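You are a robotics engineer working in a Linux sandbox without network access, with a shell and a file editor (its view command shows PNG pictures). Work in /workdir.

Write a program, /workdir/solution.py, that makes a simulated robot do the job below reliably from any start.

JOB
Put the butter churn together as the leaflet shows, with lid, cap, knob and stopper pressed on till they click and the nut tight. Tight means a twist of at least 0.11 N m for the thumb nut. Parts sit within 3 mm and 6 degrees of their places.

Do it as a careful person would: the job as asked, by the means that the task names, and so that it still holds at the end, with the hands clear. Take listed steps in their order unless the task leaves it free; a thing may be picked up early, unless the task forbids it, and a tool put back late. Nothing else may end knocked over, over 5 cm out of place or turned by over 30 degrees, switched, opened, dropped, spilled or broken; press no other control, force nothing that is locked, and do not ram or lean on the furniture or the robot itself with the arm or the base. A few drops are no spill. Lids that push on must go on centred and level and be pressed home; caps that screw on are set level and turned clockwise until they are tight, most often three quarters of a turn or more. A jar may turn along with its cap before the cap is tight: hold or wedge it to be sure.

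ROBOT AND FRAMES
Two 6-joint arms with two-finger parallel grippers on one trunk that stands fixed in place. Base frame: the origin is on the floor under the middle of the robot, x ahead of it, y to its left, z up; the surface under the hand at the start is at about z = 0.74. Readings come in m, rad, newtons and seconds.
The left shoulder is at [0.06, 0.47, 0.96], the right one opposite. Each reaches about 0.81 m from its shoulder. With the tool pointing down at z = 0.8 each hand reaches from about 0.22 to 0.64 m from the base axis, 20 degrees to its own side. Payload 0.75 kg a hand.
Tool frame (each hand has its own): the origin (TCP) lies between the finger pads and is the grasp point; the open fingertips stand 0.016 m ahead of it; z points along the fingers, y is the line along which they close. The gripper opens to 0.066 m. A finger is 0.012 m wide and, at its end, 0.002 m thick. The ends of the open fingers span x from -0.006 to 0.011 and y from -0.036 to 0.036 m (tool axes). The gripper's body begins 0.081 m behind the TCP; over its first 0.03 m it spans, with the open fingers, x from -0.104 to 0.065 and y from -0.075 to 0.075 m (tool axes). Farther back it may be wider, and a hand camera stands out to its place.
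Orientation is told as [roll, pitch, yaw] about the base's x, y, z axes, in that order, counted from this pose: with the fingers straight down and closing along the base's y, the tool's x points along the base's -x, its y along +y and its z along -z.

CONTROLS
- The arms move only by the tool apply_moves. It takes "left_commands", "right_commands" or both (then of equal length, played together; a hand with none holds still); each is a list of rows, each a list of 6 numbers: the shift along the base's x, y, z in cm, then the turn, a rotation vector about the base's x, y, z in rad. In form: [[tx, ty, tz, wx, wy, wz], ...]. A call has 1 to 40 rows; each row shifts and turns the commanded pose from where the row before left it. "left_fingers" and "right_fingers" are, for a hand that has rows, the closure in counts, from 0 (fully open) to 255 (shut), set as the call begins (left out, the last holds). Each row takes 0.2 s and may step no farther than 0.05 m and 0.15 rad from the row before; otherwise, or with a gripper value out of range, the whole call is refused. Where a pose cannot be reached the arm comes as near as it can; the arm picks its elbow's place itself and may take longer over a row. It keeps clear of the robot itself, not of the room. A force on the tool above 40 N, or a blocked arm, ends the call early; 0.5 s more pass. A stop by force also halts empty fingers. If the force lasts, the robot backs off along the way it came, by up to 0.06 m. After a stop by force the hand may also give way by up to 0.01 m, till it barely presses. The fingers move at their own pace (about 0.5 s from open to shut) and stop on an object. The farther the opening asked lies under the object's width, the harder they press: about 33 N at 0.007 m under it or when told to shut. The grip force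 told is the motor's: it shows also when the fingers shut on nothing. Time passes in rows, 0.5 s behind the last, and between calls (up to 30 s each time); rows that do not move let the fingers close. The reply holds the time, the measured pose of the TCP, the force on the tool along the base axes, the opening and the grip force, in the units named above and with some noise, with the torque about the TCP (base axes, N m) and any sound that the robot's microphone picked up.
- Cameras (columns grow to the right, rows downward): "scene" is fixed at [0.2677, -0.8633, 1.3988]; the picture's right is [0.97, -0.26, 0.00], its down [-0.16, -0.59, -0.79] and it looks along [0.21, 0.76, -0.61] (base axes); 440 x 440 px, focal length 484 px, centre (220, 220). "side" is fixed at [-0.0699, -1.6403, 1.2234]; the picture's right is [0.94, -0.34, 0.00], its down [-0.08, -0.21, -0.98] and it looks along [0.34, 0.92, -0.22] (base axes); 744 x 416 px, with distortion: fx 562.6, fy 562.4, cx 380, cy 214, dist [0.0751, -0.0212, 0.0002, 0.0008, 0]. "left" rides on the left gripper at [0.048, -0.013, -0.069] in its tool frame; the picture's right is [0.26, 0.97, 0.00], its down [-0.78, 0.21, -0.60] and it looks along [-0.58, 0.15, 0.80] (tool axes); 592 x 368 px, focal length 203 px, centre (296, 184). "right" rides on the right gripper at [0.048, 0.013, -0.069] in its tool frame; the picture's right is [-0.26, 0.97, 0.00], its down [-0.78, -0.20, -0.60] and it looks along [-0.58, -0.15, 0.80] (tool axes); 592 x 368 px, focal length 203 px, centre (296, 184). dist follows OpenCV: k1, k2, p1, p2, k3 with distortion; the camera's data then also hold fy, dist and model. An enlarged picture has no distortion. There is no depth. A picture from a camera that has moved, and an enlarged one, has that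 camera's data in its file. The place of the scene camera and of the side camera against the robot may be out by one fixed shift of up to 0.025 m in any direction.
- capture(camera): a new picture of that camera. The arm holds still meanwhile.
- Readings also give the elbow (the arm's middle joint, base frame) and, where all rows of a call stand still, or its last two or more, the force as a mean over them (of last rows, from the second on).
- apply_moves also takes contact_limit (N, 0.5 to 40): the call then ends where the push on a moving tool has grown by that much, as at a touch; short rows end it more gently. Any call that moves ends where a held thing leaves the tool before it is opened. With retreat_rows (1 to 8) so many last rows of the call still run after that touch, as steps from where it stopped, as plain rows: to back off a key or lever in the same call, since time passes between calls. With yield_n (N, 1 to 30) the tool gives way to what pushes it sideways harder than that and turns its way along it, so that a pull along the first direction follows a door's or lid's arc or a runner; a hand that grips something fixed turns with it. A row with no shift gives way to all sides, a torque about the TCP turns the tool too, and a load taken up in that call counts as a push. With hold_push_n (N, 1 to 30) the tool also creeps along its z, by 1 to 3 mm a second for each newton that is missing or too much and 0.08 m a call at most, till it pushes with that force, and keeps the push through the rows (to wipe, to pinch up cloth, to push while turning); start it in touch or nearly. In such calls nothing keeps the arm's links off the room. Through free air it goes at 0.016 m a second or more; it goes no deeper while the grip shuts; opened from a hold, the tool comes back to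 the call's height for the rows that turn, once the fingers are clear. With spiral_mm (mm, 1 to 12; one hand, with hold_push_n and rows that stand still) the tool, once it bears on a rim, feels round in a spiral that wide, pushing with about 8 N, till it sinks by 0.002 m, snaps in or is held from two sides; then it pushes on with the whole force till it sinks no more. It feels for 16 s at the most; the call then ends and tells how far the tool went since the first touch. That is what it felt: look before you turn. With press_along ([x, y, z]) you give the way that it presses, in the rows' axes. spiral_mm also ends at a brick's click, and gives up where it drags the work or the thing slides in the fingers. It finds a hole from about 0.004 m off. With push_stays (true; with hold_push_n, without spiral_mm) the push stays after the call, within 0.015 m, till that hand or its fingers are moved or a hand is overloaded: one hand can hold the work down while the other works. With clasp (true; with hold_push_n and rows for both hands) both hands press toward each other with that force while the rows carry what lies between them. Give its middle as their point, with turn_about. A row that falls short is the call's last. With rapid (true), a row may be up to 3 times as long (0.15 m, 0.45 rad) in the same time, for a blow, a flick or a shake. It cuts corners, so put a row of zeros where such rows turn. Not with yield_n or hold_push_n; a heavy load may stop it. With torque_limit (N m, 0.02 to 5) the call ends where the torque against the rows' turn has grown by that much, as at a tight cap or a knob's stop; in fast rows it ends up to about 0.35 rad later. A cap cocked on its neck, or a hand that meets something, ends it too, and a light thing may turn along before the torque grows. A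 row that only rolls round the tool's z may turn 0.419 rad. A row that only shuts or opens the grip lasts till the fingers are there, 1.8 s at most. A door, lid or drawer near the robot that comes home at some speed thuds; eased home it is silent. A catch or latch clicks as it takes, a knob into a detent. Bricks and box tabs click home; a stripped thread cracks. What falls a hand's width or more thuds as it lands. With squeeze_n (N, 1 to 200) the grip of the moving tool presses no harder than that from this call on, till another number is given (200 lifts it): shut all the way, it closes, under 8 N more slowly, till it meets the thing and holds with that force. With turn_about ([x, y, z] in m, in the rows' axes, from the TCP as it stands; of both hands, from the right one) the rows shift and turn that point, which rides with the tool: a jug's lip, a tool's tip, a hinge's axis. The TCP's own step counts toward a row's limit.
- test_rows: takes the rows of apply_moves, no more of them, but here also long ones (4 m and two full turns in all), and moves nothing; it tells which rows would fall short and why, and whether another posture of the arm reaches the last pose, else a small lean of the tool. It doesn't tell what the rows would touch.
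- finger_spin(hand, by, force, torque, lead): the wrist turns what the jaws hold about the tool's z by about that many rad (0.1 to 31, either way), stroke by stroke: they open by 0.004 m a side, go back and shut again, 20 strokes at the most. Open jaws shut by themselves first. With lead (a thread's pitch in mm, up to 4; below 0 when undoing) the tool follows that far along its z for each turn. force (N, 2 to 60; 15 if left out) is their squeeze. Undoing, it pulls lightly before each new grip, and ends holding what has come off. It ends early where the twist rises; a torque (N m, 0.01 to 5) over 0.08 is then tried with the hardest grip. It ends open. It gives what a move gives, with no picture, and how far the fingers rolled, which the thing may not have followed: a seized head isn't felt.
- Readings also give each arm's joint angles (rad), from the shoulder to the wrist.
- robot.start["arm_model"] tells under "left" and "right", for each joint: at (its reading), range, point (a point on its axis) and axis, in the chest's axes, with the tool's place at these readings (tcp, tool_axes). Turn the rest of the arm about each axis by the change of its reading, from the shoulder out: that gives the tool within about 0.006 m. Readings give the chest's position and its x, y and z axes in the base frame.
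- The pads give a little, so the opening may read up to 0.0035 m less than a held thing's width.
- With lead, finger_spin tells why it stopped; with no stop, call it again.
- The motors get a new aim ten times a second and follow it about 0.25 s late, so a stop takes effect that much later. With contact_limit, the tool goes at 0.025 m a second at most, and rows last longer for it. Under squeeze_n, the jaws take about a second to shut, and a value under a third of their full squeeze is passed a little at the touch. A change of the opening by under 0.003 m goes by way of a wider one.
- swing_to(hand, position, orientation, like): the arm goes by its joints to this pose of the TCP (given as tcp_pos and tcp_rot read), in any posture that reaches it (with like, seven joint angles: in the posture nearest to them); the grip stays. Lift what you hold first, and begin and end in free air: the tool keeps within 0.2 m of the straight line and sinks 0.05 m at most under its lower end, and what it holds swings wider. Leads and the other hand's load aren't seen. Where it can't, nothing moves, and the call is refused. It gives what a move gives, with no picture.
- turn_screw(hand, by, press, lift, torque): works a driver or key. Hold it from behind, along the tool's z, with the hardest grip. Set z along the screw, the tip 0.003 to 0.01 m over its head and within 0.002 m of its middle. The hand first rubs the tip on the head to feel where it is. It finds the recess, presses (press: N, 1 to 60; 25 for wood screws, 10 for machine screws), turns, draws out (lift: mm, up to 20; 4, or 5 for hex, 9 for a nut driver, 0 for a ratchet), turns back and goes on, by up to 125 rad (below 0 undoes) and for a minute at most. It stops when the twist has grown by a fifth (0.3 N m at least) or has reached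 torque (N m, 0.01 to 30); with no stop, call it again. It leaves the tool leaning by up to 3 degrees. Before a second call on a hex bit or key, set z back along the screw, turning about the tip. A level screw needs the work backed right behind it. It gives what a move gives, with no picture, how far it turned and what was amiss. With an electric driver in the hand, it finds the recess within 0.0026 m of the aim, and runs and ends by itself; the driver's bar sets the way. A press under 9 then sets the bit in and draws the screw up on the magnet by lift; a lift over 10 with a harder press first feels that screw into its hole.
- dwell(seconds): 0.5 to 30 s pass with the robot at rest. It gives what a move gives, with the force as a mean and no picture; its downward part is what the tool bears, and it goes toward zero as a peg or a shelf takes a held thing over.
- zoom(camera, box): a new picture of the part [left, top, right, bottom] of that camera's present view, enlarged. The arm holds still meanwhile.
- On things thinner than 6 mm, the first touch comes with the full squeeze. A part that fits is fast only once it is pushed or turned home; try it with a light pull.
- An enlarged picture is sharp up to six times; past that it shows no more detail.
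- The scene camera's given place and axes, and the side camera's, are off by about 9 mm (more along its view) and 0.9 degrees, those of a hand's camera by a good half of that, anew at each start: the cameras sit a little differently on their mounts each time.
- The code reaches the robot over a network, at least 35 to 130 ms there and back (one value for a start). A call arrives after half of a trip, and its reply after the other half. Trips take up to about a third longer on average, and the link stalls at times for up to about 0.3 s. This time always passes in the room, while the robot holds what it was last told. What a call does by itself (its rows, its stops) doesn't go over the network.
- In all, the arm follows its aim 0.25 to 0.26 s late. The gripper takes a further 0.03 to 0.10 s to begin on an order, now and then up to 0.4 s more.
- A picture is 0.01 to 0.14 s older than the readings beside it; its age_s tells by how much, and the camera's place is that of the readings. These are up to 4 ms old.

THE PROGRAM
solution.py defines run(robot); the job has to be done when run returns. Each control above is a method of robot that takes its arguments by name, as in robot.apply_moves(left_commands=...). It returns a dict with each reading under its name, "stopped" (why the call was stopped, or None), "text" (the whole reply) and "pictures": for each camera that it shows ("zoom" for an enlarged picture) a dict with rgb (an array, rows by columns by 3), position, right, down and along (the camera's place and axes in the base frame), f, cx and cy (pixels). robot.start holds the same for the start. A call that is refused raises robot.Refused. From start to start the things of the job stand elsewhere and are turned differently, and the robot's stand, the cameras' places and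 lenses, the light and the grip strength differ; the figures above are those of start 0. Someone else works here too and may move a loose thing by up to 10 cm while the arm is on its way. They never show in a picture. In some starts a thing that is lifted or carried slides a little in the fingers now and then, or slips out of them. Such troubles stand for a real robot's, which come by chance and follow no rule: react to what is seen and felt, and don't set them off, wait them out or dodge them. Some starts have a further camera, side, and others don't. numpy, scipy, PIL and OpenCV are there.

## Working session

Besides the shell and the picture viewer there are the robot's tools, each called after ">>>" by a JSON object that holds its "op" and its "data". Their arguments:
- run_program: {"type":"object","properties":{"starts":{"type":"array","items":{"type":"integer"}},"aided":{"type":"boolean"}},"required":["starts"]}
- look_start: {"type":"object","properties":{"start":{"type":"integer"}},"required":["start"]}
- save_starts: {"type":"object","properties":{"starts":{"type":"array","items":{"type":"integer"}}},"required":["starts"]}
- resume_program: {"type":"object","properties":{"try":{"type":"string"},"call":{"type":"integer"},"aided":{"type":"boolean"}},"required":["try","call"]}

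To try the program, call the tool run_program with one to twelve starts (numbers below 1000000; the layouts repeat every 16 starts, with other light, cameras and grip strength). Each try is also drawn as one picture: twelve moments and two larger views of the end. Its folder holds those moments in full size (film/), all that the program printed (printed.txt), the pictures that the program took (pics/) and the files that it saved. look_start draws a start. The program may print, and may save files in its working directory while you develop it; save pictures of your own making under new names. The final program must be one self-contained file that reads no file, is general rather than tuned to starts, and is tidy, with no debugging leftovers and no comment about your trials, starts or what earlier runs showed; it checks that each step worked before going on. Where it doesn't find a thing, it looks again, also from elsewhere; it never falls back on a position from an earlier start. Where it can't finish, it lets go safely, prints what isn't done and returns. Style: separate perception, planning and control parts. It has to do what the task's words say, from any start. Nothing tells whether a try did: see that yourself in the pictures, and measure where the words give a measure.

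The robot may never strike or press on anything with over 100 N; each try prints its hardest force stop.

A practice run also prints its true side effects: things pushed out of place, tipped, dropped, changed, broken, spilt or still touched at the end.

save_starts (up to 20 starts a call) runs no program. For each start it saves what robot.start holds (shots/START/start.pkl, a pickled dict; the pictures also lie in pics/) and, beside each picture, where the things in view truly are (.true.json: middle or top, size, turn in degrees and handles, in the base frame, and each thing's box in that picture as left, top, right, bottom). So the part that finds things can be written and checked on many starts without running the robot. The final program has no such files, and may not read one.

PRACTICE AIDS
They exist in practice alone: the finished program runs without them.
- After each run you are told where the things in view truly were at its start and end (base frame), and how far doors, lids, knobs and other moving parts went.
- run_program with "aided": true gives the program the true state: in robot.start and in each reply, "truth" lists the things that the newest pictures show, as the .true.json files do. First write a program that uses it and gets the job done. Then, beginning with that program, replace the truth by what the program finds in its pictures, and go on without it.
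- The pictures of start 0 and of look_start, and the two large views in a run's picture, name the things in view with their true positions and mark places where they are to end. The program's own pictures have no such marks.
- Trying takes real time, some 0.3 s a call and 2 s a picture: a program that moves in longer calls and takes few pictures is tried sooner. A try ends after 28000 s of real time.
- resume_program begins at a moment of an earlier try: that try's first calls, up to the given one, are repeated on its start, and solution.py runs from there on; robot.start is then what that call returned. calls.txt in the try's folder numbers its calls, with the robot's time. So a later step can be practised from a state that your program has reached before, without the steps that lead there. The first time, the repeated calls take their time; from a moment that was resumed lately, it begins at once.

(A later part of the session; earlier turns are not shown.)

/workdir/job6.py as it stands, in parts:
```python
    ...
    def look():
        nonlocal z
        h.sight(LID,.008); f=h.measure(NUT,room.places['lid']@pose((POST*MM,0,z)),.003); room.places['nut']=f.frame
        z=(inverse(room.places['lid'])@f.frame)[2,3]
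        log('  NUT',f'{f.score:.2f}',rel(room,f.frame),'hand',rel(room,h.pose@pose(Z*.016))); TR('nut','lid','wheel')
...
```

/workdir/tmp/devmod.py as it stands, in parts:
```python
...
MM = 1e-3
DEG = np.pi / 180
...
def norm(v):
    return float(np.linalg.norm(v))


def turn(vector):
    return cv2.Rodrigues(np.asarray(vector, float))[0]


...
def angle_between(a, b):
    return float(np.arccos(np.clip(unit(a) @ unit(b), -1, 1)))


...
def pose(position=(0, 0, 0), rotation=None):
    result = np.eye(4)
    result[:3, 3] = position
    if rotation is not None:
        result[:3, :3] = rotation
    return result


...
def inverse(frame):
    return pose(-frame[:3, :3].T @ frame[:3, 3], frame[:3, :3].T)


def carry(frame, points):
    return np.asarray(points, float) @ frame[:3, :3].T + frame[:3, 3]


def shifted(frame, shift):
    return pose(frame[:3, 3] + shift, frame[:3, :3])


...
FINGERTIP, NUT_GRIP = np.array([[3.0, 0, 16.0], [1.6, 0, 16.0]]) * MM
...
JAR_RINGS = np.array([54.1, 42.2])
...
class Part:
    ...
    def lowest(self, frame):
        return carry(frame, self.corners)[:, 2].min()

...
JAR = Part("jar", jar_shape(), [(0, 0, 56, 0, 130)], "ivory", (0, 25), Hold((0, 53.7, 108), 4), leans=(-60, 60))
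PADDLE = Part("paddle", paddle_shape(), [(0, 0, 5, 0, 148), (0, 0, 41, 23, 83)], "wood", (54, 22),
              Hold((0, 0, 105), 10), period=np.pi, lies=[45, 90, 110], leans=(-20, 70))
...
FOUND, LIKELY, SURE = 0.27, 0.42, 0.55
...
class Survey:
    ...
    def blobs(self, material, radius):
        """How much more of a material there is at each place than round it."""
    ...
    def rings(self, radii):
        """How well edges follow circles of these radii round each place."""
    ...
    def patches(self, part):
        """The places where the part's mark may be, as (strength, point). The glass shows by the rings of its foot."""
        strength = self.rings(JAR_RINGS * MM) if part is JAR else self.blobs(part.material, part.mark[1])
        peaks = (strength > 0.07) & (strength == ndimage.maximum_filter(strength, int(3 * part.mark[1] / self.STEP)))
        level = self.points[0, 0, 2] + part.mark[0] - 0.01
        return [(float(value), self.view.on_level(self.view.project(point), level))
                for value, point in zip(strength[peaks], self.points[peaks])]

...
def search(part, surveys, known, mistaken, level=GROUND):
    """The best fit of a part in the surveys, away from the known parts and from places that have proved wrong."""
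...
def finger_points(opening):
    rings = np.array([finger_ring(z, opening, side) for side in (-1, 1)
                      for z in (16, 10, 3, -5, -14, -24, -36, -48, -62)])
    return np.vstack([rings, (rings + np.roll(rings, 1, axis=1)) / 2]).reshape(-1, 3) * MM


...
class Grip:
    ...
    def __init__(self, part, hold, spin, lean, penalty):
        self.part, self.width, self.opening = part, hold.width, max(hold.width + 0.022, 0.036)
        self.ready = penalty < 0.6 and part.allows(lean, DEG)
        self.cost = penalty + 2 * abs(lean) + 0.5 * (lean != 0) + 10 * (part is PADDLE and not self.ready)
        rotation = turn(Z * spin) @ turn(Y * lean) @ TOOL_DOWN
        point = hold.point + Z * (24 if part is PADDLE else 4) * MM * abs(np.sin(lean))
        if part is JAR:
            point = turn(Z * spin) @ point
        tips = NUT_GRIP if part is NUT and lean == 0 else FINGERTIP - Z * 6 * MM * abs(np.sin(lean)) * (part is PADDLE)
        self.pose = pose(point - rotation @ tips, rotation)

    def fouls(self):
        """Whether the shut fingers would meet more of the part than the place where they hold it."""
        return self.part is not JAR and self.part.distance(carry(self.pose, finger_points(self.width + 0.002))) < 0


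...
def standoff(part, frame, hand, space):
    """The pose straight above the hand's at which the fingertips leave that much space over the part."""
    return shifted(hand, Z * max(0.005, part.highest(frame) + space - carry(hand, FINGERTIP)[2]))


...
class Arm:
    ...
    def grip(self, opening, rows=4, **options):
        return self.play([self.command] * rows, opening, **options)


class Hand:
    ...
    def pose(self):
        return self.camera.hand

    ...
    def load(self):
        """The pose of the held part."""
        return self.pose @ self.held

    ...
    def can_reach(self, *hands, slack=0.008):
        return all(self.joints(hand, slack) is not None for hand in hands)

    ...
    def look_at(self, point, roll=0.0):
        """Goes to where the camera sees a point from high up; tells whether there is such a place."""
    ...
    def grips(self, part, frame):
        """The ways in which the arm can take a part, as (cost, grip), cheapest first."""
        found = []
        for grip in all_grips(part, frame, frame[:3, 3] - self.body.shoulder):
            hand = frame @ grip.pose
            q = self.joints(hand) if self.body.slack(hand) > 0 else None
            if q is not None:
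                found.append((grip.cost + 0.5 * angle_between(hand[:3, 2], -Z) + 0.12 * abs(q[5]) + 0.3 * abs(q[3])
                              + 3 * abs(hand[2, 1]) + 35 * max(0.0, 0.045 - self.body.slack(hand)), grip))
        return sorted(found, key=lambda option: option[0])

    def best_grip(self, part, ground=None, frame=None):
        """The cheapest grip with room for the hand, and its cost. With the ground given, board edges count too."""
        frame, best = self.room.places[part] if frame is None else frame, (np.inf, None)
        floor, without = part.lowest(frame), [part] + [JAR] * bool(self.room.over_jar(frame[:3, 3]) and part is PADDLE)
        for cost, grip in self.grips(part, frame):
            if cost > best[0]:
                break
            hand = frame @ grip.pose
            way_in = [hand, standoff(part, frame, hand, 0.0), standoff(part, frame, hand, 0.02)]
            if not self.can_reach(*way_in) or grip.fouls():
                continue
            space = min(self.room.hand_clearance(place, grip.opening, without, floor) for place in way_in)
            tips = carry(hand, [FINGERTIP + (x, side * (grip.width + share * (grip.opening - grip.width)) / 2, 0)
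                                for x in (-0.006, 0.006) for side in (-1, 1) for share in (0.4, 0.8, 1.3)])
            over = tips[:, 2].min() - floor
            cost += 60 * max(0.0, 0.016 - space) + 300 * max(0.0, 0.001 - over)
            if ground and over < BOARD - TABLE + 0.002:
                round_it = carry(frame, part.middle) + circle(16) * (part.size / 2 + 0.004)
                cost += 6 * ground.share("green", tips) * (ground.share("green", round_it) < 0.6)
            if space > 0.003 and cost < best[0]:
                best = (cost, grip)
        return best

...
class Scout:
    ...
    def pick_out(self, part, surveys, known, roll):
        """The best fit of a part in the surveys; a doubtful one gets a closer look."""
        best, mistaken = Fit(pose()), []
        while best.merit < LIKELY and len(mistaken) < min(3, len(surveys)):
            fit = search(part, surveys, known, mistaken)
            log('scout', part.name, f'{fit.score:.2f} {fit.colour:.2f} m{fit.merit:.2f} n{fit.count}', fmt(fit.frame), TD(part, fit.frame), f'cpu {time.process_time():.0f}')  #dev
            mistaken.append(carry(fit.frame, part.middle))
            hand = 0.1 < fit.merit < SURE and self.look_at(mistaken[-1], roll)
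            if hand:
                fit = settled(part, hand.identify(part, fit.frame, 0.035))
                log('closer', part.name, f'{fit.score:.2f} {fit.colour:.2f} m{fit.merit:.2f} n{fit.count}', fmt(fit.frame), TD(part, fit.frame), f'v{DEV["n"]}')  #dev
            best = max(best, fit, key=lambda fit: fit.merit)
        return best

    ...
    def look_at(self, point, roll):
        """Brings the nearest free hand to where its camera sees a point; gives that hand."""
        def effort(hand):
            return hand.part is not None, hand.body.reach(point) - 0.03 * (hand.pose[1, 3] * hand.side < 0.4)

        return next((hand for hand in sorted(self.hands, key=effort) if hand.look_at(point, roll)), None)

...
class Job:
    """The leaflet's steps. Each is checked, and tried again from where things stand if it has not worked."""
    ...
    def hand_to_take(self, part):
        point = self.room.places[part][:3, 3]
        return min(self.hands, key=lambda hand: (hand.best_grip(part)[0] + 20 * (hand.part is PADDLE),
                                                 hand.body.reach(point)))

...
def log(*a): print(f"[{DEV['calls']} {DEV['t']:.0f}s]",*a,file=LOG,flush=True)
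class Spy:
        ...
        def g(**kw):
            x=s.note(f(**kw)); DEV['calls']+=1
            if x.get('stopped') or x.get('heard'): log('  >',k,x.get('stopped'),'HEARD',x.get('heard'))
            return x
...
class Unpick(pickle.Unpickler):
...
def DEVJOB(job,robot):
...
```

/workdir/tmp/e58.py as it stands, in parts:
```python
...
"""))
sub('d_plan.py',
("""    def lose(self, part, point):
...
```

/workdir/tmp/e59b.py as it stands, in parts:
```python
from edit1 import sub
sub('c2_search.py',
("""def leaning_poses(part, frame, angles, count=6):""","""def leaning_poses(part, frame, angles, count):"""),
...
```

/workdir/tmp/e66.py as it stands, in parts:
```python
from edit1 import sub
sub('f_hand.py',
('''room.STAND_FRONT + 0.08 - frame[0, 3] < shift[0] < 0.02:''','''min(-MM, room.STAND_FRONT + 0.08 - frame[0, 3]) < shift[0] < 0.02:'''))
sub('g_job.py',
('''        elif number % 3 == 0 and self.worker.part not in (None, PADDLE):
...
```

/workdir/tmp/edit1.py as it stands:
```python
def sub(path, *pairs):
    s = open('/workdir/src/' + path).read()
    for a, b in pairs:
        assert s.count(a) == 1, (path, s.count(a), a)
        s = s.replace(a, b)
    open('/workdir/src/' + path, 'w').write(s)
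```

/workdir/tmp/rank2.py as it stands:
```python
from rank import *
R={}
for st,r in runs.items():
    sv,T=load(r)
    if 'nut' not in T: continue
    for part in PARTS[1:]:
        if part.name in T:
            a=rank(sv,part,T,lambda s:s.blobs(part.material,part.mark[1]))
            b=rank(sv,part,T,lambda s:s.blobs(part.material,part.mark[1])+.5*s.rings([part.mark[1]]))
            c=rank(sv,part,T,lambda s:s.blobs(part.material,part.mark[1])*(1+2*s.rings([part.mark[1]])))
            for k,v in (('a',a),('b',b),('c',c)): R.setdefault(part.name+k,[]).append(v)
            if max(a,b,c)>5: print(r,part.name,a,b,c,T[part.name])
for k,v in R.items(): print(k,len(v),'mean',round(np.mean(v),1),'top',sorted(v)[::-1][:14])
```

```bash
cd /workdir; time python3 tmp/rank2.py
```

```text
85
runs/047_start6 cap 7 0 1 {'name': 'shaft cap', 'centre': [0.368, -0.457, 0.746], 'size': [0.016, 0.016, 0.013], 'yaw': -175.0, 'tilt': 0, 'foot_top_z': [0.74, 0.753]}
runs/045_start13 knob 11 13 9 {'name': 'crank knob', 'centre': [0.423, -0.119, 0.756], 'size': [0.019, 0.019, 0.032], 'yaw': 2.0, 'tilt': 0, 'foot_top_z': [0.74, 0.772]}
runs/049_start22 cap 44 3 5 {'name': 'shaft cap', 'centre': [0.368, -0.457, 0.746], 'size': [0.016, 0.016, 0.013], 'yaw': -175.0, 'tilt': 0, 'foot_top_z': [0.74, 0.753]}
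runs/049_start22 nut 6 0 0 {'name': 'thumb nut', 'centre': [0.541, -0.165, 0.754], 'size': [0.027, 0.026, 0.012], 'yaw': 0.0, 'tilt': 0, 'foot_top_z': [0.748, 0.76]}
runs/051_start54 paddle 3 7 4 {'name': 'churn paddle', 'centre': [0.587, 0.163, 0.822], 'size': [0.082, 0.082, 0.148], 'yaw': -116.0, 'tilt': 0, 'foot_top_z': [0.748, 0.896]}
runs/051_start54 nut 9 0 0 {'name': 'thumb nut', 'centre': [0.541, -0.165, 0.754], 'size': [0.027, 0.026, 0.012], 'yaw': 0.0, 'tilt': 0, 'foot_top_z': [0.748, 0.76]}
runs/054_start86 nut 7 0 0 {'name': 'thumb nut', 'centre': [0.541, -0.165, 0.754], 'size': [0.027, 0.026, 0.012], 'yaw': 0.0, 'tilt': 0, 'foot_top_z': [0.748, 0.76]}
runs/054_start88 paddle 3 10 3 {'name': 'churn paddle', 'centre': [0.57, 0.241, 0.822], 'size': [0.082, 0.082, 0.148], 'yaw': -3.0, 'tilt': 0, 'foot_top_z': [0.748, 0.896]}
runs/056_start132 nut 14 0 0 {'name': 'thumb nut', 'centre': [0.409, -0.221, 0.754], 'size': [0.027, 0.026, 0.012], 'yaw': 61.0, 'tilt': 0, 'foot_top_z': [0.748, 0.76]}
runs/056_start134 nut 6 0 0 {'name': 'thumb nut', 'centre': [0.541, -0.165, 0.754], 'size': [0.027, 0.026, 0.012], 'yaw': 0.0, 'tilt': 0, 'foot_top_z': [0.748, 0.76]}
paddlea 85 mean 0.5 top [4, 3, 3, 3, 2, 2, 2, 2, 2, 2, 2, 2, 1, 1]
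paddleb 85 mean 1.0 top [10, 7, 4, 4, 4, 3, 3, 2, 2, 2, 2, 2, 2, 2]
paddlec 85 mean 0.7 top [4, 4, 3, 3, 2, 2, 2, 2, 2, 2, 2, 2, 1, 1]
lida 85 mean 0.0 top [0, 0, 0, 0, 0, 0, 0, 0, 0, 0, 0, 0, 0, 0]
lidb 85 mean 0.0 top [1, 1, 1, 1, 0, 0, 0, 0, 0, 0, 0, 0, 0, 0]
lidc 85 mean 0.0 top [1, 1, 1, 1, 0, 0, 0, 0, 0, 0, 0, 0, 0, 0]
geara 85 mean 0.2 top [2, 1, 1, 1, 1, 1, 1, 1, 1, 1, 1, 1, 1, 1]
gearb 85 mean 1.1 top [2, 2, 2, 2, 2, 2, 2, 2, 2, 2, 2, 2, 2, 2]
gearc 85 mean 1.0 top [2, 2, 2, 2, 2, 2, 2, 2, 2, 2, 2, 2, 2, 2]
capa 85 mean 1.0 top [44, 7, 3, 2, 2, 2, 2, 2, 2, 1, 1, 1, 1, 1]
capb 85 mean 0.2 top [3, 2, 2, 2, 2, 1, 1, 1, 0, 0, 0, 0, 0, 0]
capc 85 mean 0.2 top [5, 2, 2, 2, 1, 1, 1, 1, 1, 0, 0, 0, 0, 0]
wheela 85 mean 0.1 top [1, 1, 1, 1, 1, 0, 0, 0, 0, 0, 0, 0, 0, 0]
wheelb 85 mean 0.0 top [1, 1, 1, 1, 0, 0, 0, 0, 0, 0, 0, 0, 0, 0]
wheelc 85 mean 0.1 top [1, 1, 1, 1, 1, 1, 0, 0, 0, 0, 0, 0, 0, 0]
nuta 85 mean 1.0 top [14, 9, 7, 6, 6, 5, 3, 3, 3, 3, 2, 2, 2, 2]
nutb 85 mean 0.0 top [0, 0, 0, 0, 0, 0, 0, 0, 0, 0, 0, 0, 0, 0]
nutc 85 mean 0.0 top [0, 0, 0, 0, 0, 0, 0, 0, 0, 0, 0, 0, 0, 0]
knoba 85 mean 0.5 top [11, 3, 3, 3, 2, 2, 2, 2, 2, 2, 1, 1, 1, 1]
knobb 85 mean 0.2 top [13, 1, 1, 1, 1, 1, 1, 0, 0, 0, 0, 0, 0, 0]
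knobc 85 mean 0.2 top [9, 1, 1, 1, 1, 1, 1, 0, 0, 0, 0, 0, 0, 0]
stoppera 85 mean 0.0 top [0, 0, 0, 0, 0, 0, 0, 0, 0, 0, 0, 0, 0, 0]
stopperb 85 mean 0.0 top [0, 0, 0, 0, 0, 0, 0, 0, 0, 0, 0, 0, 0, 0]
stopperc 85 mean 0.0 top [0, 0, 0, 0, 0, 0, 0, 0, 0, 0, 0, 0, 0, 0]
real	1m55.835s
user	2m22.119s
sys	0m1.028s
```

```bash
cd /workdir; python3 - <<'E'
import glob,re,collections
import numpy as np
M=collections.defaultdict(list)
for f in sorted(glob.glob('runs/04[5-9]_*/log.txt')+glob.glob('runs/05*/log.txt')):
    for l in open(f):
        m=re.search(r'\] (scout|closer) (\w+) \S+ \S+ m(\S+) n\d+ \[(.*?)\] tilt (\S+) yaw \S+ err\[(.*?)\] T(\d+)',l)
        if not m: continue
        k,p,me,pos,t,e,T=m.groups(); e=np.array(e.split(),float); bad=np.hypot(*e[:2])>45
        if bad and float(me)>.27: print('FALSE',f.split('/')[1],k,p,me,pos,t,e,T)
        if not bad: M[k,p,int(T)>5].append(float(me))
for k in sorted(M): print(k,len(M[k]),np.percentile(M[k],[0,5,25,50]).round(2))
E
```

```text
FALSE 045_start6 scout nut 0.40 333.9 -19.7 752.6 43.3 [-133.   60.    4.] 90
FALSE 045_start6 scout nut 0.33  697.4 -126.6  746.8 12.9 [233. -46.   0.] 90
FALSE 045_start6 scout nut 0.29  744.5 -172.7  748.2 19.6 [283. -93.   1.] 90
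FALSE 045_start6 scout nut 0.29  738.8 -171.7  748.3 20.2 [278. -91.   1.] 90
FALSE 045_start6 scout nut 0.28 748.3 107.6 745.8 8.2 [285. 189.  -1.] 90
FALSE 045_start6 closer nut 0.34 727.9 140.7 747.  14.1 [266. 222.   0.] 90
FALSE 045_start6 closer nut 0.32 713.  222.5 751.7 38.0 [254. 304.   3.] 90
FALSE 045_start6 scout nut 0.31 930.9 169.6 751.6 37.2 [464. 251.   3.] 90
FALSE 045_start6 scout nut 0.31 930.9 169.6 751.6 37.2 [464. 251.   3.] 90
FALSE 045_start6 scout nut 0.31 930.9 169.6 751.6 37.2 [464. 251.   3.] 90
FALSE 045_start6 scout nut 0.39 754.8 108.1 748.9 23.3 [294. 191.   1.] 90
FALSE 045_start6 closer nut 0.31 751.3 121.1 751.8 38.6 [289. 206.   3.] 90
FALSE 045_start6 scout nut 0.29  740.9 -184.9  749.  23.4 [ 280. -102.    1.] 90
FALSE 045_start6 scout nut 0.31 737.6 227.8 746.2 10.3 [274. 309.  -1.] 90
FALSE 045_start6 closer nut 0.30 702.8 225.7 751.5 36.8 [243. 308.   3.] 90
FALSE 045_start6 scout nut 0.31 363.5 644.7 751.8 38.6 [-99. 729.   3.] 90
FALSE 045_start6 scout nut 0.40 761.   49.9 747.1 14.4 [297. 132.   0.] 90
FALSE 045_start6 closer nut 0.35 758.1  51.1 748.1 19.1 [295. 134.   1.] 90
FALSE 045_start6 scout nut 0.42 735.9  65.5 751.2 35.4 [275. 149.   3.] 90
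FALSE 045_start6 closer nut 0.33 761.5  50.4 749.  23.7 [298. 134.   2.] 90
FALSE 045_start6 scout nut 0.51 868.  -18.  752.3 41.4 [409.  62.   4.] 90
FALSE 045_start6 closer nut 0.59 847.2  -9.1 752.7 43.9 [388.  73.   4.] 90
FALSE 047_start22 closer cap 0.30  523.  -633.9  753.1 96.3 [ 155. -170.    6.] 0
FALSE 048_start21 closer knob 0.29 770.2  72.5 747.  18.4 [ 511.   98. -123.] 90
FALSE 048_start21 scout knob 0.29  736.2 -152.6  753.3 77.7 [ 485. -138. -128.] 90
FALSE 048_start21 scout knob 0.28 760.  -26.  744.5 2.9 [ 495.   -3. -125.] 90
FALSE 048_start28 scout wheel 0.30 774.2 -32.  749.5 11.8 [222. 504.   7.] 12
FALSE 049_start19 scout nut 0.43  197.8 -108.8  757.4 86.8 [-97. 180.   6.] 151
FALSE 049_start19 scout nut 0.43  162.9 -175.8  760.2 107.5 [-142.  113.    6.] 151
FALSE 049_start19 scout nut 0.42  395.7 -240.5  757.4 85.3 [101.  49.   6.] 151
FALSE 049_start19 closer nut 0.28  394.8 -227.6  759.1 99.4 [100.  61.   6.] 151
FALSE 049_start19 scout nut 0.50 302.6 -70.9 758.1 93.3 [  1. 209.   6.] 151
FALSE 049_start19 closer nut 0.37 289.6 -69.2 757.2 81.8 [ -8. 222.   6.] 151
FALSE 049_start19 scout nut 0.45  169.3 -154.6  758.5 95.8 [-125.  131.    6.] 151
FALSE 049_start19 scout nut 0.58  195.1 -570.5  759.7 103.7 [-105. -279.    6.] 151
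FALSE 049_start19 scout nut 0.46  206.7 -571.9  758.6 96.0 [ -93. -280.    6.] 151
FALSE 049_start19 closer nut 0.46  188.6 -572.9  757.9 92.4 [-111. -281.    6.] 151
FALSE 049_start22 scout cap 0.30 597.6 218.4 746.9 21.4 [231. 677.   7.] 0
FALSE 050_start53 scout nut 0.59 289.9 -41.  758.2 93.7 [  64. -137.   12.] 0
FALSE 050_start54 scout nut 0.60 185.   87.4 757.4 86.8 [-47.  45.   5.] 90
FALSE 050_start54 scout nut 0.50 300.   46.5 757.3 83.7 [71. -1.  5.] 90
FALSE 050_start54 closer nut 0.36 308.5  42.2 757.3 84.5 [78. -4.  5.] 90
FALSE 054_start91 scout paddle 0.44 434.8  24.8 757.8 66.4 [ -9. -46.  20.] 110
FALSE 056_start132 scout gear 0.33  646.3 -124.4  758.1 92.7 [ 54. 213.   5.] 0
FALSE 056_start132 scout nut 0.61 745.1  48.5 752.2 40.8 [340. 269.   3.] 0
FALSE 056_start140 scout gear 0.34  444.1 -106.8  758.1 92.1 [-15. 285.   5.] 0
FALSE 056_start140 scout gear 0.34 438.4 -97.2 757.7 85.6 [-20. 291.   5.] 0
('closer', 'cap', True) 8 [0.32 0.33 0.37 0.4 ]
('closer', 'gear', False) 100 [0.25 0.42 0.61 0.68]
('closer', 'gear', True) 16 [0.14 0.14 0.23 0.24]
('closer', 'jar', False) 11 [0.48 0.5  0.56 0.77]
('closer', 'knob', False) 4 [0.66 0.66 0.68 0.71]
('closer', 'knob', True) 1 [0.52 0.52 0.52 0.52]
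('closer', 'lid', False) 6 [0.61 0.61 0.62 0.64]
('closer', 'lid', True) 1 [0.66 0.66 0.66 0.66]
('closer', 'nut', True) 6 [0.16 0.16 0.17 0.18]
('closer', 'paddle', False) 10 [0.51 0.52 0.59 0.6 ]
('closer', 'paddle', True) 18 [0.18 0.2  0.21 0.36]
('closer', 'wheel', False) 38 [0.49 0.52 0.55 0.59]
('closer', 'wheel', True) 17 [0.54 0.54 0.6  0.61]
('scout', 'cap', False) 125 [0.56 0.59 0.7  0.75]
('scout', 'cap', True) 9 [0.43 0.43 0.45 0.48]
('scout', 'gear', False) 128 [0.2  0.33 0.41 0.48]
('scout', 'gear', True) 16 [0.18 0.19 0.19 0.24]
('scout', 'jar', False) 131 [0.26 0.54 0.58 0.62]
('scout', 'knob', False) 127 [0.52 0.56 0.65 0.74]
('scout', 'knob', True) 12 [0.46 0.52 0.57 0.62]
('scout', 'lid', False) 122 [0.48 0.57 0.62 0.66]
('scout', 'lid', True) 4 [0.55 0.56 0.59 0.61]
('scout', 'nut', False) 122 [0.55 0.62 0.7  0.73]
('scout', 'nut', True) 15 [0.28 0.32 0.48 0.63]
('scout', 'paddle', False) 118 [0.47 0.54 0.6  0.65]
('scout', 'paddle', True) 22 [0.13 0.18 0.24 0.42]
('scout', 'stopper', False) 103 [0.6  0.68 0.77 0.82]
('scout', 'stopper', True) 22 [0.6  0.62 0.69 0.7 ]
('scout', 'wheel', False) 96 [0.42 0.45 0.52 0.56]
('scout', 'wheel', True) 30 [0.23 0.3  0.44 0.54]
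```

```bash
cd /workdir; cat > tmp/e67.py <<'E'
from edit1 import sub
sub('c2_search.py',
('''        strength = self.rings(JAR_RINGS * MM) if part is JAR else self.blobs(part.material, part.mark[1])
''','''        if part is JAR:
            strength = self.rings(JAR_RINGS * MM)
        else:
            strength = self.blobs(part.material, part.mark[1]) * (1 + 2 * self.rings([part.mark[1]]))
'''))
sub('g_job.py',
('''a doubtful one gets a closer look."""''','''a weak one, or one that is not upright, gets a closer look."""'''),
('''            hand = 0.1 < fit.merit < SURE and self.look_at(mistaken[-1], roll)
''','''            doubtful = fit.merit < SURE or angle_between(fit.frame[:3, 2], Z) > 20 * DEG
            hand = doubtful and fit.merit > 0.1 and self.look_at(mistaken[-1], roll)
'''))
sub('d_plan.py',
('''    def fouls(self):
''','''    def keep_off_ground(self, frame):
        """The shaft of a fallen paddle dips to the ground: takes it less deep, and gives by how much."""
        depth = self.part.lowest(frame) - carry(frame @ self.pose, finger_points(self.opening))[:, 2].min()
        rise = max(0.0, depth + 2 * MM) * (self.part is PADDLE)
        self.pose = shifted(self.pose, frame[2, :3] * rise)
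        return rise

    def fouls(self):
'''))
sub('f_hand.py',
('''            hand = frame @ grip.pose
            way_in = [hand, standoff(part, frame, hand, 0.0), standoff(part, frame, hand, 0.02)]
            if not self.can_reach(*way_in) or grip.fouls():
''','''            rise = grip.keep_off_ground(frame)
            hand = frame @ grip.pose
            way_in = [hand, standoff(part, frame, hand, 0.0), standoff(part, frame, hand, 0.02)]
            if rise > 3.5 * MM or not self.can_reach(*way_in) or grip.fouls():
'''),
('''            cost += 60 * max(0.0, 0.016 - space) + 300 * max(0.0, 0.001 - over)
''','''            cost += 60 * max(0.0, 0.016 - space) + 300 * (rise + max(0.0, 0.001 - over))
'''))
E
cd tmp && python3 e67.py && cd .. && cat > devbuild.sh <<'E'
#!/bin/bash
cat src/a_geometry.py src/b_shapes.py src/b2_parts.py src/c_fit.py src/c2_search.py src/c3_eye.py src/d_plan.py src/e_control.py src/f_hand.py src/g_job.py src/dev.py > tmp/devmod.py
echo "RESUME=None; UNTIL=''" >> tmp/devmod.py
E
chmod +x devbuild.sh; ./devbuild.sh; cat > tmp/t141.py <<'E'
import sys; sys.path.insert(0,'/workdir/tmp')
import devmod as S
from devmod import *
import types
def loadjob(path):
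    S.RESUME=path; S.UNTIL=''
    st=Unpick(open(path,'rb')).load()
    r=types.SimpleNamespace(start=st['start'],Refused=KeyError)
    return DEVJOB(Job(r),r)
if __name__=='__main__':
  job=loadjob('/workdir/runs/056_start141/ck_jar.pkl')
  for p in list(job.room.places):
    if p is not JAR: job.room.places.pop(p)
  for sp in range(0,180,10):
    fr=pose(rotation=turn(Y*109.8*DEG)@turn(Z*sp*DEG)); c=carry(fr,PADDLE.corners); print(sp,np.sort(c[:,2])[:4]*1e3,carry(fr,Z*.147)[2]*1e3)
  for place in ((.558,.325),(.35,.25),(.65,.1)):
   for hd in range(0,360,30):
    fr=pose(rotation=turn(Z*hd*DEG)@turn(Y*109.8*DEG)@turn(Z*45*DEG)); fr=shifted(fr,np.r_[place,0]-carry(fr,PADDLE.middle)); fr=shifted(fr,Z*(.748-PADDLE.lowest(fr)))
    job.room.places[PADDLE]=fr
    h=job.hand_to_take(PADDLE); c,g=h.best_grip(PADDLE)
    if g is None: print(place,hd,'none'); continue
    hand=fr@g.pose; held=inverse(g.pose)
    d=carry(held,Z*0); ax=held[:3,2]; t=FINGERTIP-d; perp=t-ax*(t@ax)
    print(place,hd,h.name,round(c,2),g.ready,'tilt',round(angle_between(hand[:3,2],-Z)/DEG),'lean',round(np.arctan2(held[0,2],-held[2,2])/DEG),'offlevel',round(hand[2,1],2),'along',round(t@ax*1e3,1),'depth',round(norm(perp)*1e3,1),'over',round((carry(hand,finger_points(g.opening))[:,2].min()-.748)*1e3,1))
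E
python3 tmp/t141.py
```

```text
0 [-55.75 -55.75 -54.84 -54.84] -49.79447427605783
10 [-55.39 -54.94 -54.7  -53.8 ] -49.79447427605783
20 [-53.87 -53.39 -52.98 -51.75] -49.79447427605783
30 [-51.76 -51.74 -51.66 -51.66] -49.79447427605783
40 [-54.56 -54.48 -52.5  -51.77] -49.79447427605783
50 [-59.07 -59.   -57.41 -55.67] -49.79447427605783
60 [-62.75 -62.48 -61.45 -59.9 ] -49.79447427605783
70 [-65.38 -64.92 -64.5  -63.15] -49.79447427605783
80 [-66.91 -66.46 -66.22 -65.32] -49.79447427605783
90 [-67.27 -67.27 -66.36 -66.36] -49.79447427605783
100 [-66.91 -66.46 -66.22 -65.32] -49.79447427605783
110 [-65.38 -64.92 -64.5  -63.15] -49.79447427605783
120 [-62.75 -62.48 -61.45 -59.9 ] -49.79447427605783
130 [-59.07 -59.   -57.41 -55.67] -49.794474276057805
140 [-54.56 -54.48 -52.5  -51.77] -49.79447427605783
150 [-51.76 -51.74 -51.66 -51.66] -49.79447427605783
160 [-53.87 -53.39 -52.98 -51.75] -49.79447427605783
170 [-55.39 -54.94 -54.7  -53.8 ] -49.79447427605783
(0.558, 0.325) 0 left 14.79 False tilt 0 lean 110 offlevel 0.0 along 129.5 depth 5.3 over 8.0
(0.558, 0.325) 30 left 14.63 False tilt 0 lean 110 offlevel 0.0 along 129.5 depth 5.3 over 8.0
(0.558, 0.325) 60 left 4.28 True tilt 41 lean 70 offlevel 0.16 along 125.6 depth 5.3 over 3.0
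(0.558, 0.325) 90 left 3.68 True tilt 45 lean 65 offlevel 0.0 along 124.5 depth 4.9 over 6.6
(0.558, 0.325) 120 left 3.83 True tilt 45 lean 65 offlevel 0.0 along 124.5 depth 4.9 over 6.6
(0.558, 0.325) 150 left 4.54 True tilt 41 lean 70 offlevel -0.16 along 125.6 depth 5.3 over 3.0
(0.558, 0.325) 180 left 4.51 True tilt 41 lean 70 offlevel 0.16 along 125.6 depth 5.3 over 3.0
(0.558, 0.325) 210 left 3.8 True tilt 45 lean 65 offlevel 0.0 along 124.5 depth 4.9 over 6.6
(0.558, 0.325) 240 left 3.67 True tilt 45 lean 65 offlevel 0.0 along 124.5 depth 4.9 over 6.6
(0.558, 0.325) 270 left 4.53 True tilt 41 lean 70 offlevel -0.16 along 125.6 depth 5.3 over 3.0
(0.558, 0.325) 300 left 14.64 False tilt 0 lean 110 offlevel 0.0 along 129.5 depth 5.3 over 8.0
(0.558, 0.325) 330 left 14.82 False tilt 0 lean 110 offlevel 0.0 along 129.5 depth 5.3 over 8.0
(0.35, 0.25) 0 left 3.58 True tilt 45 lean 65 offlevel 0.0 along 124.5 depth 4.9 over 6.6
(0.35, 0.25) 30 left 3.63 True tilt 45 lean 65 offlevel 0.0 along 124.5 depth 4.9 over 6.6
(0.35, 0.25) 60 left 3.71 True tilt 45 lean 65 offlevel 0.0 along 124.5 depth 4.9 over 6.6
(0.35, 0.25) 90 left 3.88 True tilt 45 lean 65 offlevel 0.0 along 124.5 depth 4.9 over 6.6
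(0.35, 0.25) 120 left 5.8 True tilt 44 lean 70 offlevel -0.32 along 125.0 depth 3.8 over 2.0
(0.35, 0.25) 150 left 14.05 False tilt 15 lean 95 offlevel 0.0 along 129.4 depth 6.0 over 6.2
(0.35, 0.25) 180 left 14.26 False tilt 15 lean 95 offlevel 0.0 along 129.4 depth 6.0 over 6.2
(0.35, 0.25) 210 left 4.71 True tilt 41 lean 70 offlevel 0.16 along 125.6 depth 5.3 over 3.0
(0.35, 0.25) 240 left 3.78 True tilt 40 lean 70 offlevel 0.0 along 125.6 depth 5.3 over 6.2
(0.35, 0.25) 270 left 3.73 True tilt 40 lean 70 offlevel 0.0 along 125.6 depth 5.3 over 6.2
(0.35, 0.25) 300 left 3.57 True tilt 45 lean 65 offlevel 0.0 along 124.5 depth 4.9 over 6.6
(0.35, 0.25) 330 left 5.49 True tilt 44 lean 70 offlevel -0.32 along 125.0 depth 3.8 over 2.0
(0.65, 0.1) 0 none
(0.65, 0.1) 30 none
(0.65, 0.1) 60 none
(0.65, 0.1) 90 left 5.56 True tilt 44 lean 70 offlevel 0.32 along 125.0 depth 3.8 over 2.0
(0.65, 0.1) 120 left 3.61 True tilt 45 lean 65 offlevel 0.0 along 124.5 depth 4.9 over 6.6
(0.65, 0.1) 150 left 3.34 True tilt 40 lean 70 offlevel 0.0 along 125.6 depth 5.3 over 6.2
(0.65, 0.1) 180 left 3.61 True tilt 45 lean 65 offlevel 0.0 along 124.5 depth 4.9 over 6.6
(0.65, 0.1) 210 left 5.83 True tilt 44 lean 70 offlevel -0.32 along 125.0 depth 3.8 over 2.0
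(0.65, 0.1) 240 none
(0.65, 0.1) 270 none
(0.65, 0.1) 300 none
(0.65, 0.1) 330 none
```

```bash
cd /workdir; for f in runs/04[5-9]_*/log.txt runs/05*/log.txt; do r=$(grep -m1 -E "truth paddle .* tilt ([4-9][0-9]|1[0-9][0-9]) " $f); [ -n "$r" ] && echo "$f $r $(tail -1 $f | cut -c1-60)"; done; cat tmp/exp_drop.py; ls tmp/exp_*; cat tmp/sum.sh
```

```text
runs/046_start0/log.txt [506 672s]    truth paddle [0.505, 0.243, 0.775] -65.0 tilt 110 [0.697, 0.853] [576 797s]   lower 5.0 [-3.19  0.    4.03] [-6.3 -3.5 14.2]
runs/046_start14/log.txt [640 913s]    truth paddle [0.26, 0.201, 0.767] 158.0 tilt 110 [0.689, 0.845] [701 1018s]   lower 5.0 [-2.46  0.23 13.49] [-10.3  13.6  12
runs/046_start2/log.txt [562 834s]    truth paddle [0.264, 0.346, 0.771] 84.0 tilt 90 [0.713, 0.829] [638 957s] RESULT paddle from 0.89 at [0.611, 0.059, 0.775] 
runs/046_start3/log.txt [688 996s]    truth paddle [0.266, 0.191, 0.767] 33.0 tilt 110 [0.689, 0.845] [1018 1464s] RESULT paddle from 0.84 at [0.66, 0.211, 0.771]
runs/046_start8/log.txt [534 718s]    truth paddle [0.614, 0.223, 0.788] -3.0 tilt 52 [0.699, 0.877] [781 1242s] RESULT paddle no drop
runs/047_start7/log.txt [368 587s]    truth paddle [0.261, -0.298, 0.801] 131.0 tilt 136 [0.708, 0.894] [436 814s] END ['jar', 'paddle', 'lid', 'gear', 'cap', 'whee
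runs/048_start21/log.txt [92 153s]    truth paddle [0.514, 0.029, 0.771] -179.0 tilt 90 [0.713, 0.829] [888 1519s] END ['jar', 'paddle', 'lid', 'gear', 'cap', 'whe
runs/049_start19/log.txt [412 628s]    truth paddle [0.242, -0.153, 0.783] -164.0 tilt 78 [0.711, 0.855] [526 779s] END ['jar', 'paddle', 'lid', 'gear', 'cap', 'whee
runs/049_start23/log.txt [120 203s]    truth paddle [0.569, 0.286, 0.775] -39.0 tilt 110 [0.697, 0.853] [657 1152s] END ['jar', 'paddle', 'lid', 'gear', 'cap', 'whe
runs/049_start33/log.txt [93 147s]    truth paddle [0.422, -0.041, 0.767] 149.0 tilt 110 [0.689, 0.845] [689 1212s] END ['jar', 'paddle', 'lid', 'gear', 'cap', 'whe
runs/050_start52/log.txt [87 128s]    truth paddle [0.53, 0.066, 0.782] -96.0 tilt 58 [0.697, 0.866] [592 1058s] END ['jar', 'paddle', 'lid', 'gear', 'cap', 'whe
runs/054_start84/log.txt [94 159s]    truth paddle [0.565, -0.011, 0.771] -81.0 tilt 90 [0.713, 0.829] [278 494s] END ['jar', 'paddle', 'lid'] cpu 65
runs/054_start91/log.txt [129 220s]    truth paddle [0.435, 0.004, 0.767] 149.0 tilt 110 [0.689, 0.845] [226 420s] END ['jar'] cpu 62
runs/056_start141/log.txt [89 140s]    truth paddle [0.558, 0.325, 0.775] -58.0 tilt 110 [0.697, 0.853] [267 407s] END ['jar'] cpu 59

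def from_truth(job):
    for h in sorted(job.hands,key=lambda h:-abs(h.pose[1,3])): h.park()
    for h in job.hands: h.calibrate()
    for p in PARTS:
        t=DEV['truth'].get(p.name)
        if t:
            R=turn(Z*t['yaw']*DEG)@turn(Y*t['tilt']*DEG); job.room.update(p,pose(np.array(t['centre'])-R@(p.middle+(X*.0153 if p is WHEEL else 0)),R))
def run(robot):
    robot=Spy(robot); job=Job(robot); from_truth(job); Job.ATTEMPTS=4
    rng=np.random.default_rng(int(abs(DEV['truth']['jar']['centre'][1])*1e4)+SEED)
    job.attempt(job.stand_jar)
    for part in DROPS:
        log('=====',part.name)
        try:
            def go():
                hand=job.take(part); s=rng.uniform(.1,.6); p=hand.load[:3,3]; way=np.r_[job.WORK_SPOT,0]-p*[1,1,0]
                shift=way*s+Z*(rng.uniform(0.80,0.92)-p[2])
                if norm(way*(1-s))<0.16: shift[:2]=0
                there=hand.hand_for(shifted(hand.load,shift)); hand.travel(there); return hand,way
            hand,way=job.attempt(go)
            z=part.lowest(hand.load)
            hand.arm.move(hand.camera.as_read(shifted(hand.pose,unit(way)*0.03)),pace=0.012,opening=hand.arm.width+0.015)
        except MISHAPS as e:
            log('   (drop)',e)
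            if job.worker.part is None or not 'left the tool' in str(e): log('RESULT',part.name,'no drop'); job.regain(); continue
        hand=job.worker; hand.arm.grip(0.0,5); job.regain(); robot.capture(camera='scene'); t=dict(DEV['truth'][part.name]); t0=DEV['t']
        log('DROPPED',part.name,round(z,3),t['centre'],'tilt',t['tilt'])
        try:
            hand=job.attempt(lambda:job.fetch(part)); robot.capture(camera='scene'); hand.check_load(); u=DEV['truth'][part.name]
            log('RESULT',part.name,'from',round(z,2),'at',t['centre'],'tilt',t['tilt'],'-> held, true tilt',u['tilt'],'believed',round(angle_between(hand.load[:3,2],Z)/DEG),f"{DEV['t']-t0:.0f}s")
            job.attempt(lambda:job.put_aside(hand) if hand.part else None)
        except MISHAPS as e:
            log('RESULT',part.name,'from',round(z,2),'at',t['centre'],'tilt',t['tilt'],'FAILED',e,f"{DEV['t']-t0:.0f}s"); job.withdraw()
    job.withdraw()
tmp/exp_a.py
tmp/exp_b.py
tmp/exp_c.py
tmp/exp_d.py
tmp/exp_drop.py
#!/bin/bash
for f in /workdir/runs/$1_start*/log.txt; do echo "$(basename $(dirname $f)): $(grep '=====\|HEARD\|SETBACK\|SECURE\|END' $f | sed 's/.*=====/|/; s/\[\([0-9]*\) .*passed its limit.*/\1 FORCE/; s/\[\([0-9]*\) .*left the tool.*HEARD/\1 LOST/; s/\[\([0-9]*\) .*HEARD None//; s/\[\([0-9]*\) .*HEARD/\1/; s/\[\([0-9]*\) .*SETBACK/\1 !/; s/.*\(SECURE\)/\1/; s/.*END.*cpu/END cpu/' | tr '\n' ' ' | sed 's/  */ /g' | cut -c1-600)"; done
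```

```bash
cd /workdir; for s in 130 137 138; do echo "== $s"; grep -v "truth\|  lean" runs/056_start$s/log.txt | grep -B9 -A3 SETBACK | cut -c1-170; done
```

```text
== 130
[186 292s]   miss [ 1.11 -0.16 -0.44] 0.2
[187 292s]   load 0.67 0.73 [  0.3 -37.6  45.6] tilt 176.1 yaw 82.2 0.0092 v53
[188 294s]   lower 8.0 [ 2.6  -1.08 11.25] [ 2.1 -4.   7.9]
[189 297s]   lower 8.0 [ 2.37 -1.7   5.1 ] [ 3.1 -9.   9.7]
[190 299s]   lower 7.1 [ 2.48 -1.82  1.92] [ 2.7 -9.4  9.5]
[191 300s]   lower 3.9 [ 1.76 -1.13  1.5 ] [-1.5  4.8  5.6]
[192 300s]   load 0.68 0.62 [ -0.5 -43.   37.3] tilt 168.9 yaw 81.9 0.011 v54
[192 300s]   REL lid 0.012 [ 6.2  -2.87 -1.89] [272.4   1.  894.5] tilt 10.8 yaw 179.6
[194 302s]   load 0.67 0.70 [ -1.5 -37.5  43.9] tilt 177.3 yaw 80.8 0.0097 v55
[194 302s] SETBACK the lid does not go into the jar 
[197 308s] aside [0.11 0.   0.  ] 1.0925499984058766
[199 311s]   load 0.65 0.76 [ -1.5 -37.5  44. ] tilt 177.4 yaw 80.8 0.0097 v56
[200 311s] sight jar 0.72 0.79 n388 [266.5   5.5 739.6] tilt 0.2 yaw 30.3 v57
--
[363 549s] CHECKPOINT wheel call 363 cpu 55
[363 549s] ===== nut
[366 560s] sight nut 0.71 0.92 n187 [ 486.  -458.3  748.7] tilt 1.1 yaw -0.3 v124
[372 563s] sight nut 0.70 0.72 n188 [ 484.8 -458.4  748.2] tilt 0.6 yaw -0.2 v126
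[374 566s] sight nut 0.69 0.74 n188 [ 484.6 -458.5  748. ] tilt 0.6 yaw -0.1 v127
[374 566s]   miss [ 0.54 -0.25 -3.32] 0.3
[376 568s] sight nut 0.69 0.71 n188 [ 484.6 -458.5  748. ] tilt 0.5 yaw 0.0 v128
[376 568s]   miss [ 0.91 -0.5  -0.8 ] 0.2
[378 571s]   gripped 0.0258 25.4 [ 0.7  0.5 20.8] tilt 179.8 yaw -178.8 [ 0.03  0.59  1.75 -0.02  0.84  0.05]
[379 573s] SETBACK the nut is not in the hand 
[385 583s] scout nut 0.81 0.93 m0.78 n190 [ 487.1 -469.2  744.3] tilt 1.4 yaw 0.0 err[ 3 -1 -4] T0 cpu 57
[389 587s]   flipped 0.64 0.5 [ 484.  -468.   760.7] tilt 179.8 yaw 0.0
[389 587s] sight nut 0.64 1.00 n186 [ 484.  -467.9  748.8] tilt 0.4 yaw 0.0 v130
== 137
[161 248s]   miss [-1.16  0.92  1.97] 0.7
[163 250s] sight lid 0.74 0.91 n578 [604.7 444.1 748.5] tilt 0.0 yaw -36.3 v41
[163 250s]   miss [-0.25 -0.52 -1.47] 0.3
[165 253s]   gripped 0.0092 31.2 [ 3.2 38.5 49.4] tilt 179.8 yaw -90.1 [-0.06  1.03  0.77 -0.06  1.34 -1.01]
[167 255s]   load 0.74 0.85 [ 3.4 37.9 48.8] tilt 179.4 yaw -89.9 0.0092 v42
[167 255s] aside [0.09 0.   0.  ] 0.68830371466192
[169 263s]   load 0.73 0.82 [ 3.4 37.8 49. ] tilt 179.4 yaw -90.0 0.0092 v43
[170 263s] sight jar 0.83 0.95 n311 [275.6   1.5 740.7] tilt 0.4 yaw -30.8 v44
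[171 263s]   INSPECT paddle 0.70 0.92 n307 [-0.1  0.2  0.9] tilt 0.2 yaw 16.3 v45
[173 267s] SETBACK the two views of the jar do not agree 
[176 272s] aside [0.09 0.   0.  ] 0.6881353796488192
[178 274s]   load 0.72 0.80 [ 3.4 37.8 49. ] tilt 179.3 yaw -89.9 0.0092 v47
[179 274s] sight jar 0.83 0.85 n306 [274.3   2.  740.8] tilt 0.1 yaw -31.0 v48
--
[208 319s]   miss [ 1.1   1.66 -2.44] 0.5
[209 319s]   load 0.80 0.92 [-8.3 41.2 40.7] tilt 152.8 yaw -97.0 0.0101 v59
[209 319s]   miss [ 0.14  1.11 -3.99] 14.5
[210 322s]   miss [ 2.18 -0.88 -4.15] 0.3
[211 324s]   miss [ 3.26  1.7  -3.63] 0.8
[212 326s]   miss [ 3.04  1.24 -2.95] 0.7
[213 328s]   miss [ 1.73  1.13 -2.9 ] 0.6
[214 328s]   load 0.73 0.93 [-19.6  40.4  30.9] tilt 135.3 yaw -91.0 0.0097 v60
[214 328s]   miss [ 2.15  0.52 -4.1 ] 19.0
[214 328s] SETBACK the left arm cannot reach that far 
[221 341s]   load 0.49 0.81 [-41.5  28.2  11.1] tilt 130.6 yaw -49.9 0.0092 v63
[223 352s]   lower 4.0 [ 0.11  1.12 22.72] [ 2.  -0.7  6.8]
[224 354s]   lower 4.0 [ 0.83  0.72 21.48] [-2.4  1.6  7.4]
--
[460 687s]   lower 4.0 [-0.86  0.45 16.25] [-4.8 -4.1 17.8]
[462 690s]   opened [ 1.2  0.2 -2.3] [ 299.4 -247.4  762.6] 0.0358
[466 699s] sight nut 0.78 1.00 n185 [ 300.4 -248.8  739.9] tilt 1.1 yaw -135.1 v153
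[470 702s] sight nut 0.76 1.00 n186 [ 300.4 -249.6  740.4] tilt 0.4 yaw -135.3 v154
[472 705s] sight nut 0.75 0.99 n186 [ 300.3 -249.6  740.5] tilt 0.2 yaw -135.3 v155
[472 705s]   miss [ 0.41 -0.34 -1.37] 0.6
[474 707s] sight nut 0.76 0.92 n186 [ 300.4 -249.4  740.6] tilt 0.3 yaw -135.3 v156
[474 707s]   miss [ 0.63 -0.81  0.31] 0.4
[476 710s]   gripped 0.0257 31.0 [ 1.   0.8 19.7] tilt 179.6 yaw -2.5 [ 0.74  0.39  2.2   0.02  0.54 -0.05]
[477 712s] SETBACK the nut is not in the hand 
[483 722s] scout nut 0.77 1.00 m0.77 n187 [ 294.1 -245.4  744.4] tilt 1.8 yaw 0.0 err[1 0 4] T0 cpu 75
[487 726s]   flipped 0.8 0.62 [ 292.6 -246.4  752.1] tilt 178.8 yaw 0.0
[487 726s] sight nut 0.80 1.00 n186 [ 292.3 -246.5  740.8] tilt 0.5 yaw 0.0 v158
== 138
[181 310s]   miss [ 0.8   1.78 -1.02] 0.4
[182 312s]   miss [-1.76 -0.36 -0.49] 0.1
[183 312s]   load 0.59 0.84 [  5.6 -36.8  42.8] tilt 166.1 yaw 83.0 0.0093 v48
[183 312s]   miss [-2.8  -1.78 -3.04] 0.6
[184 315s]   miss [-0.98 -3.08  4.09] 0.5
[185 317s]   miss [-0.62 -2.72  4.  ] 0.5
[186 319s]   miss [ 0.54 -2.84  3.82] 0.7
[187 321s]   miss [ 1.29  2.45 -4.1 ] 0.6
[188 323s]   miss [ 1.71  3.97 -4.03] 0.8
[188 323s] SETBACK the left hand does not come to its place 
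[193 338s]   load 0.64 0.84 [  5.4 -37.1  43.6] tilt 164.2 yaw 80.8 0.0093 v49
[195 341s]   lower 4.0 [-1.7  -0.86 19.3 ] [-3.7  5.4  2.3]
[196 343s]   lower 4.0 [-1.75 -1.23 16.64] [-5.6  7.4  9.3]
--
[441 702s] sight nut 0.66 0.75 n187 [ 577.6 -218.5  749.6] tilt 1.7 yaw 0.2 v142
[441 702s]   miss [-1.84 -0.31 -3.93] 0.5
[443 704s] sight nut 0.65 0.75 n187 [ 578.  -218.5  749.8] tilt 0.4 yaw 0.3 v143
[443 704s]   miss [1.48 1.01 1.32] 1.4
[445 706s] sight nut 0.65 0.75 n187 [ 578.5 -218.3  748.7] tilt 1.2 yaw 0.3 v144
[445 706s]   miss [ 1.01 -0.82 -0.29] 1.8
[447 709s]   gripped 0.0261 31.7 [ 0.5  0.9 20.2] tilt 178.2 yaw -154.4 [0.43 1.08 0.76 0.05 1.33 0.03]
[449 711s]   load 0.70 0.79 [ 0.3 -0.1 20. ] tilt 178.4 yaw -154.4 0.0261 v145
[450 715s]   > apply_moves stopped in row 10 (right hand): the held thing left the tool; the commanded pose is now the measured one HEARD None
[450 715s] SETBACK stopped in row 10 (right hand): the held thing left the tool; the commanded pose is now the measured one 
[456 725s] scout nut 0.75 0.92 m0.72 n192 [ 595.5 -194.1  744.9] tilt 4.2 yaw 0.6 err[ 9 -2  5] T180 cpu 74
[460 730s]   flipped 0.59 0.7 [ 587.9 -194.4  751.8] tilt 179.4 yaw 0.7
[460 730s] sight nut 0.74 0.89 n224 [ 587.9 -194.4  751.8] tilt 179.4 yaw 0.7 v147
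```

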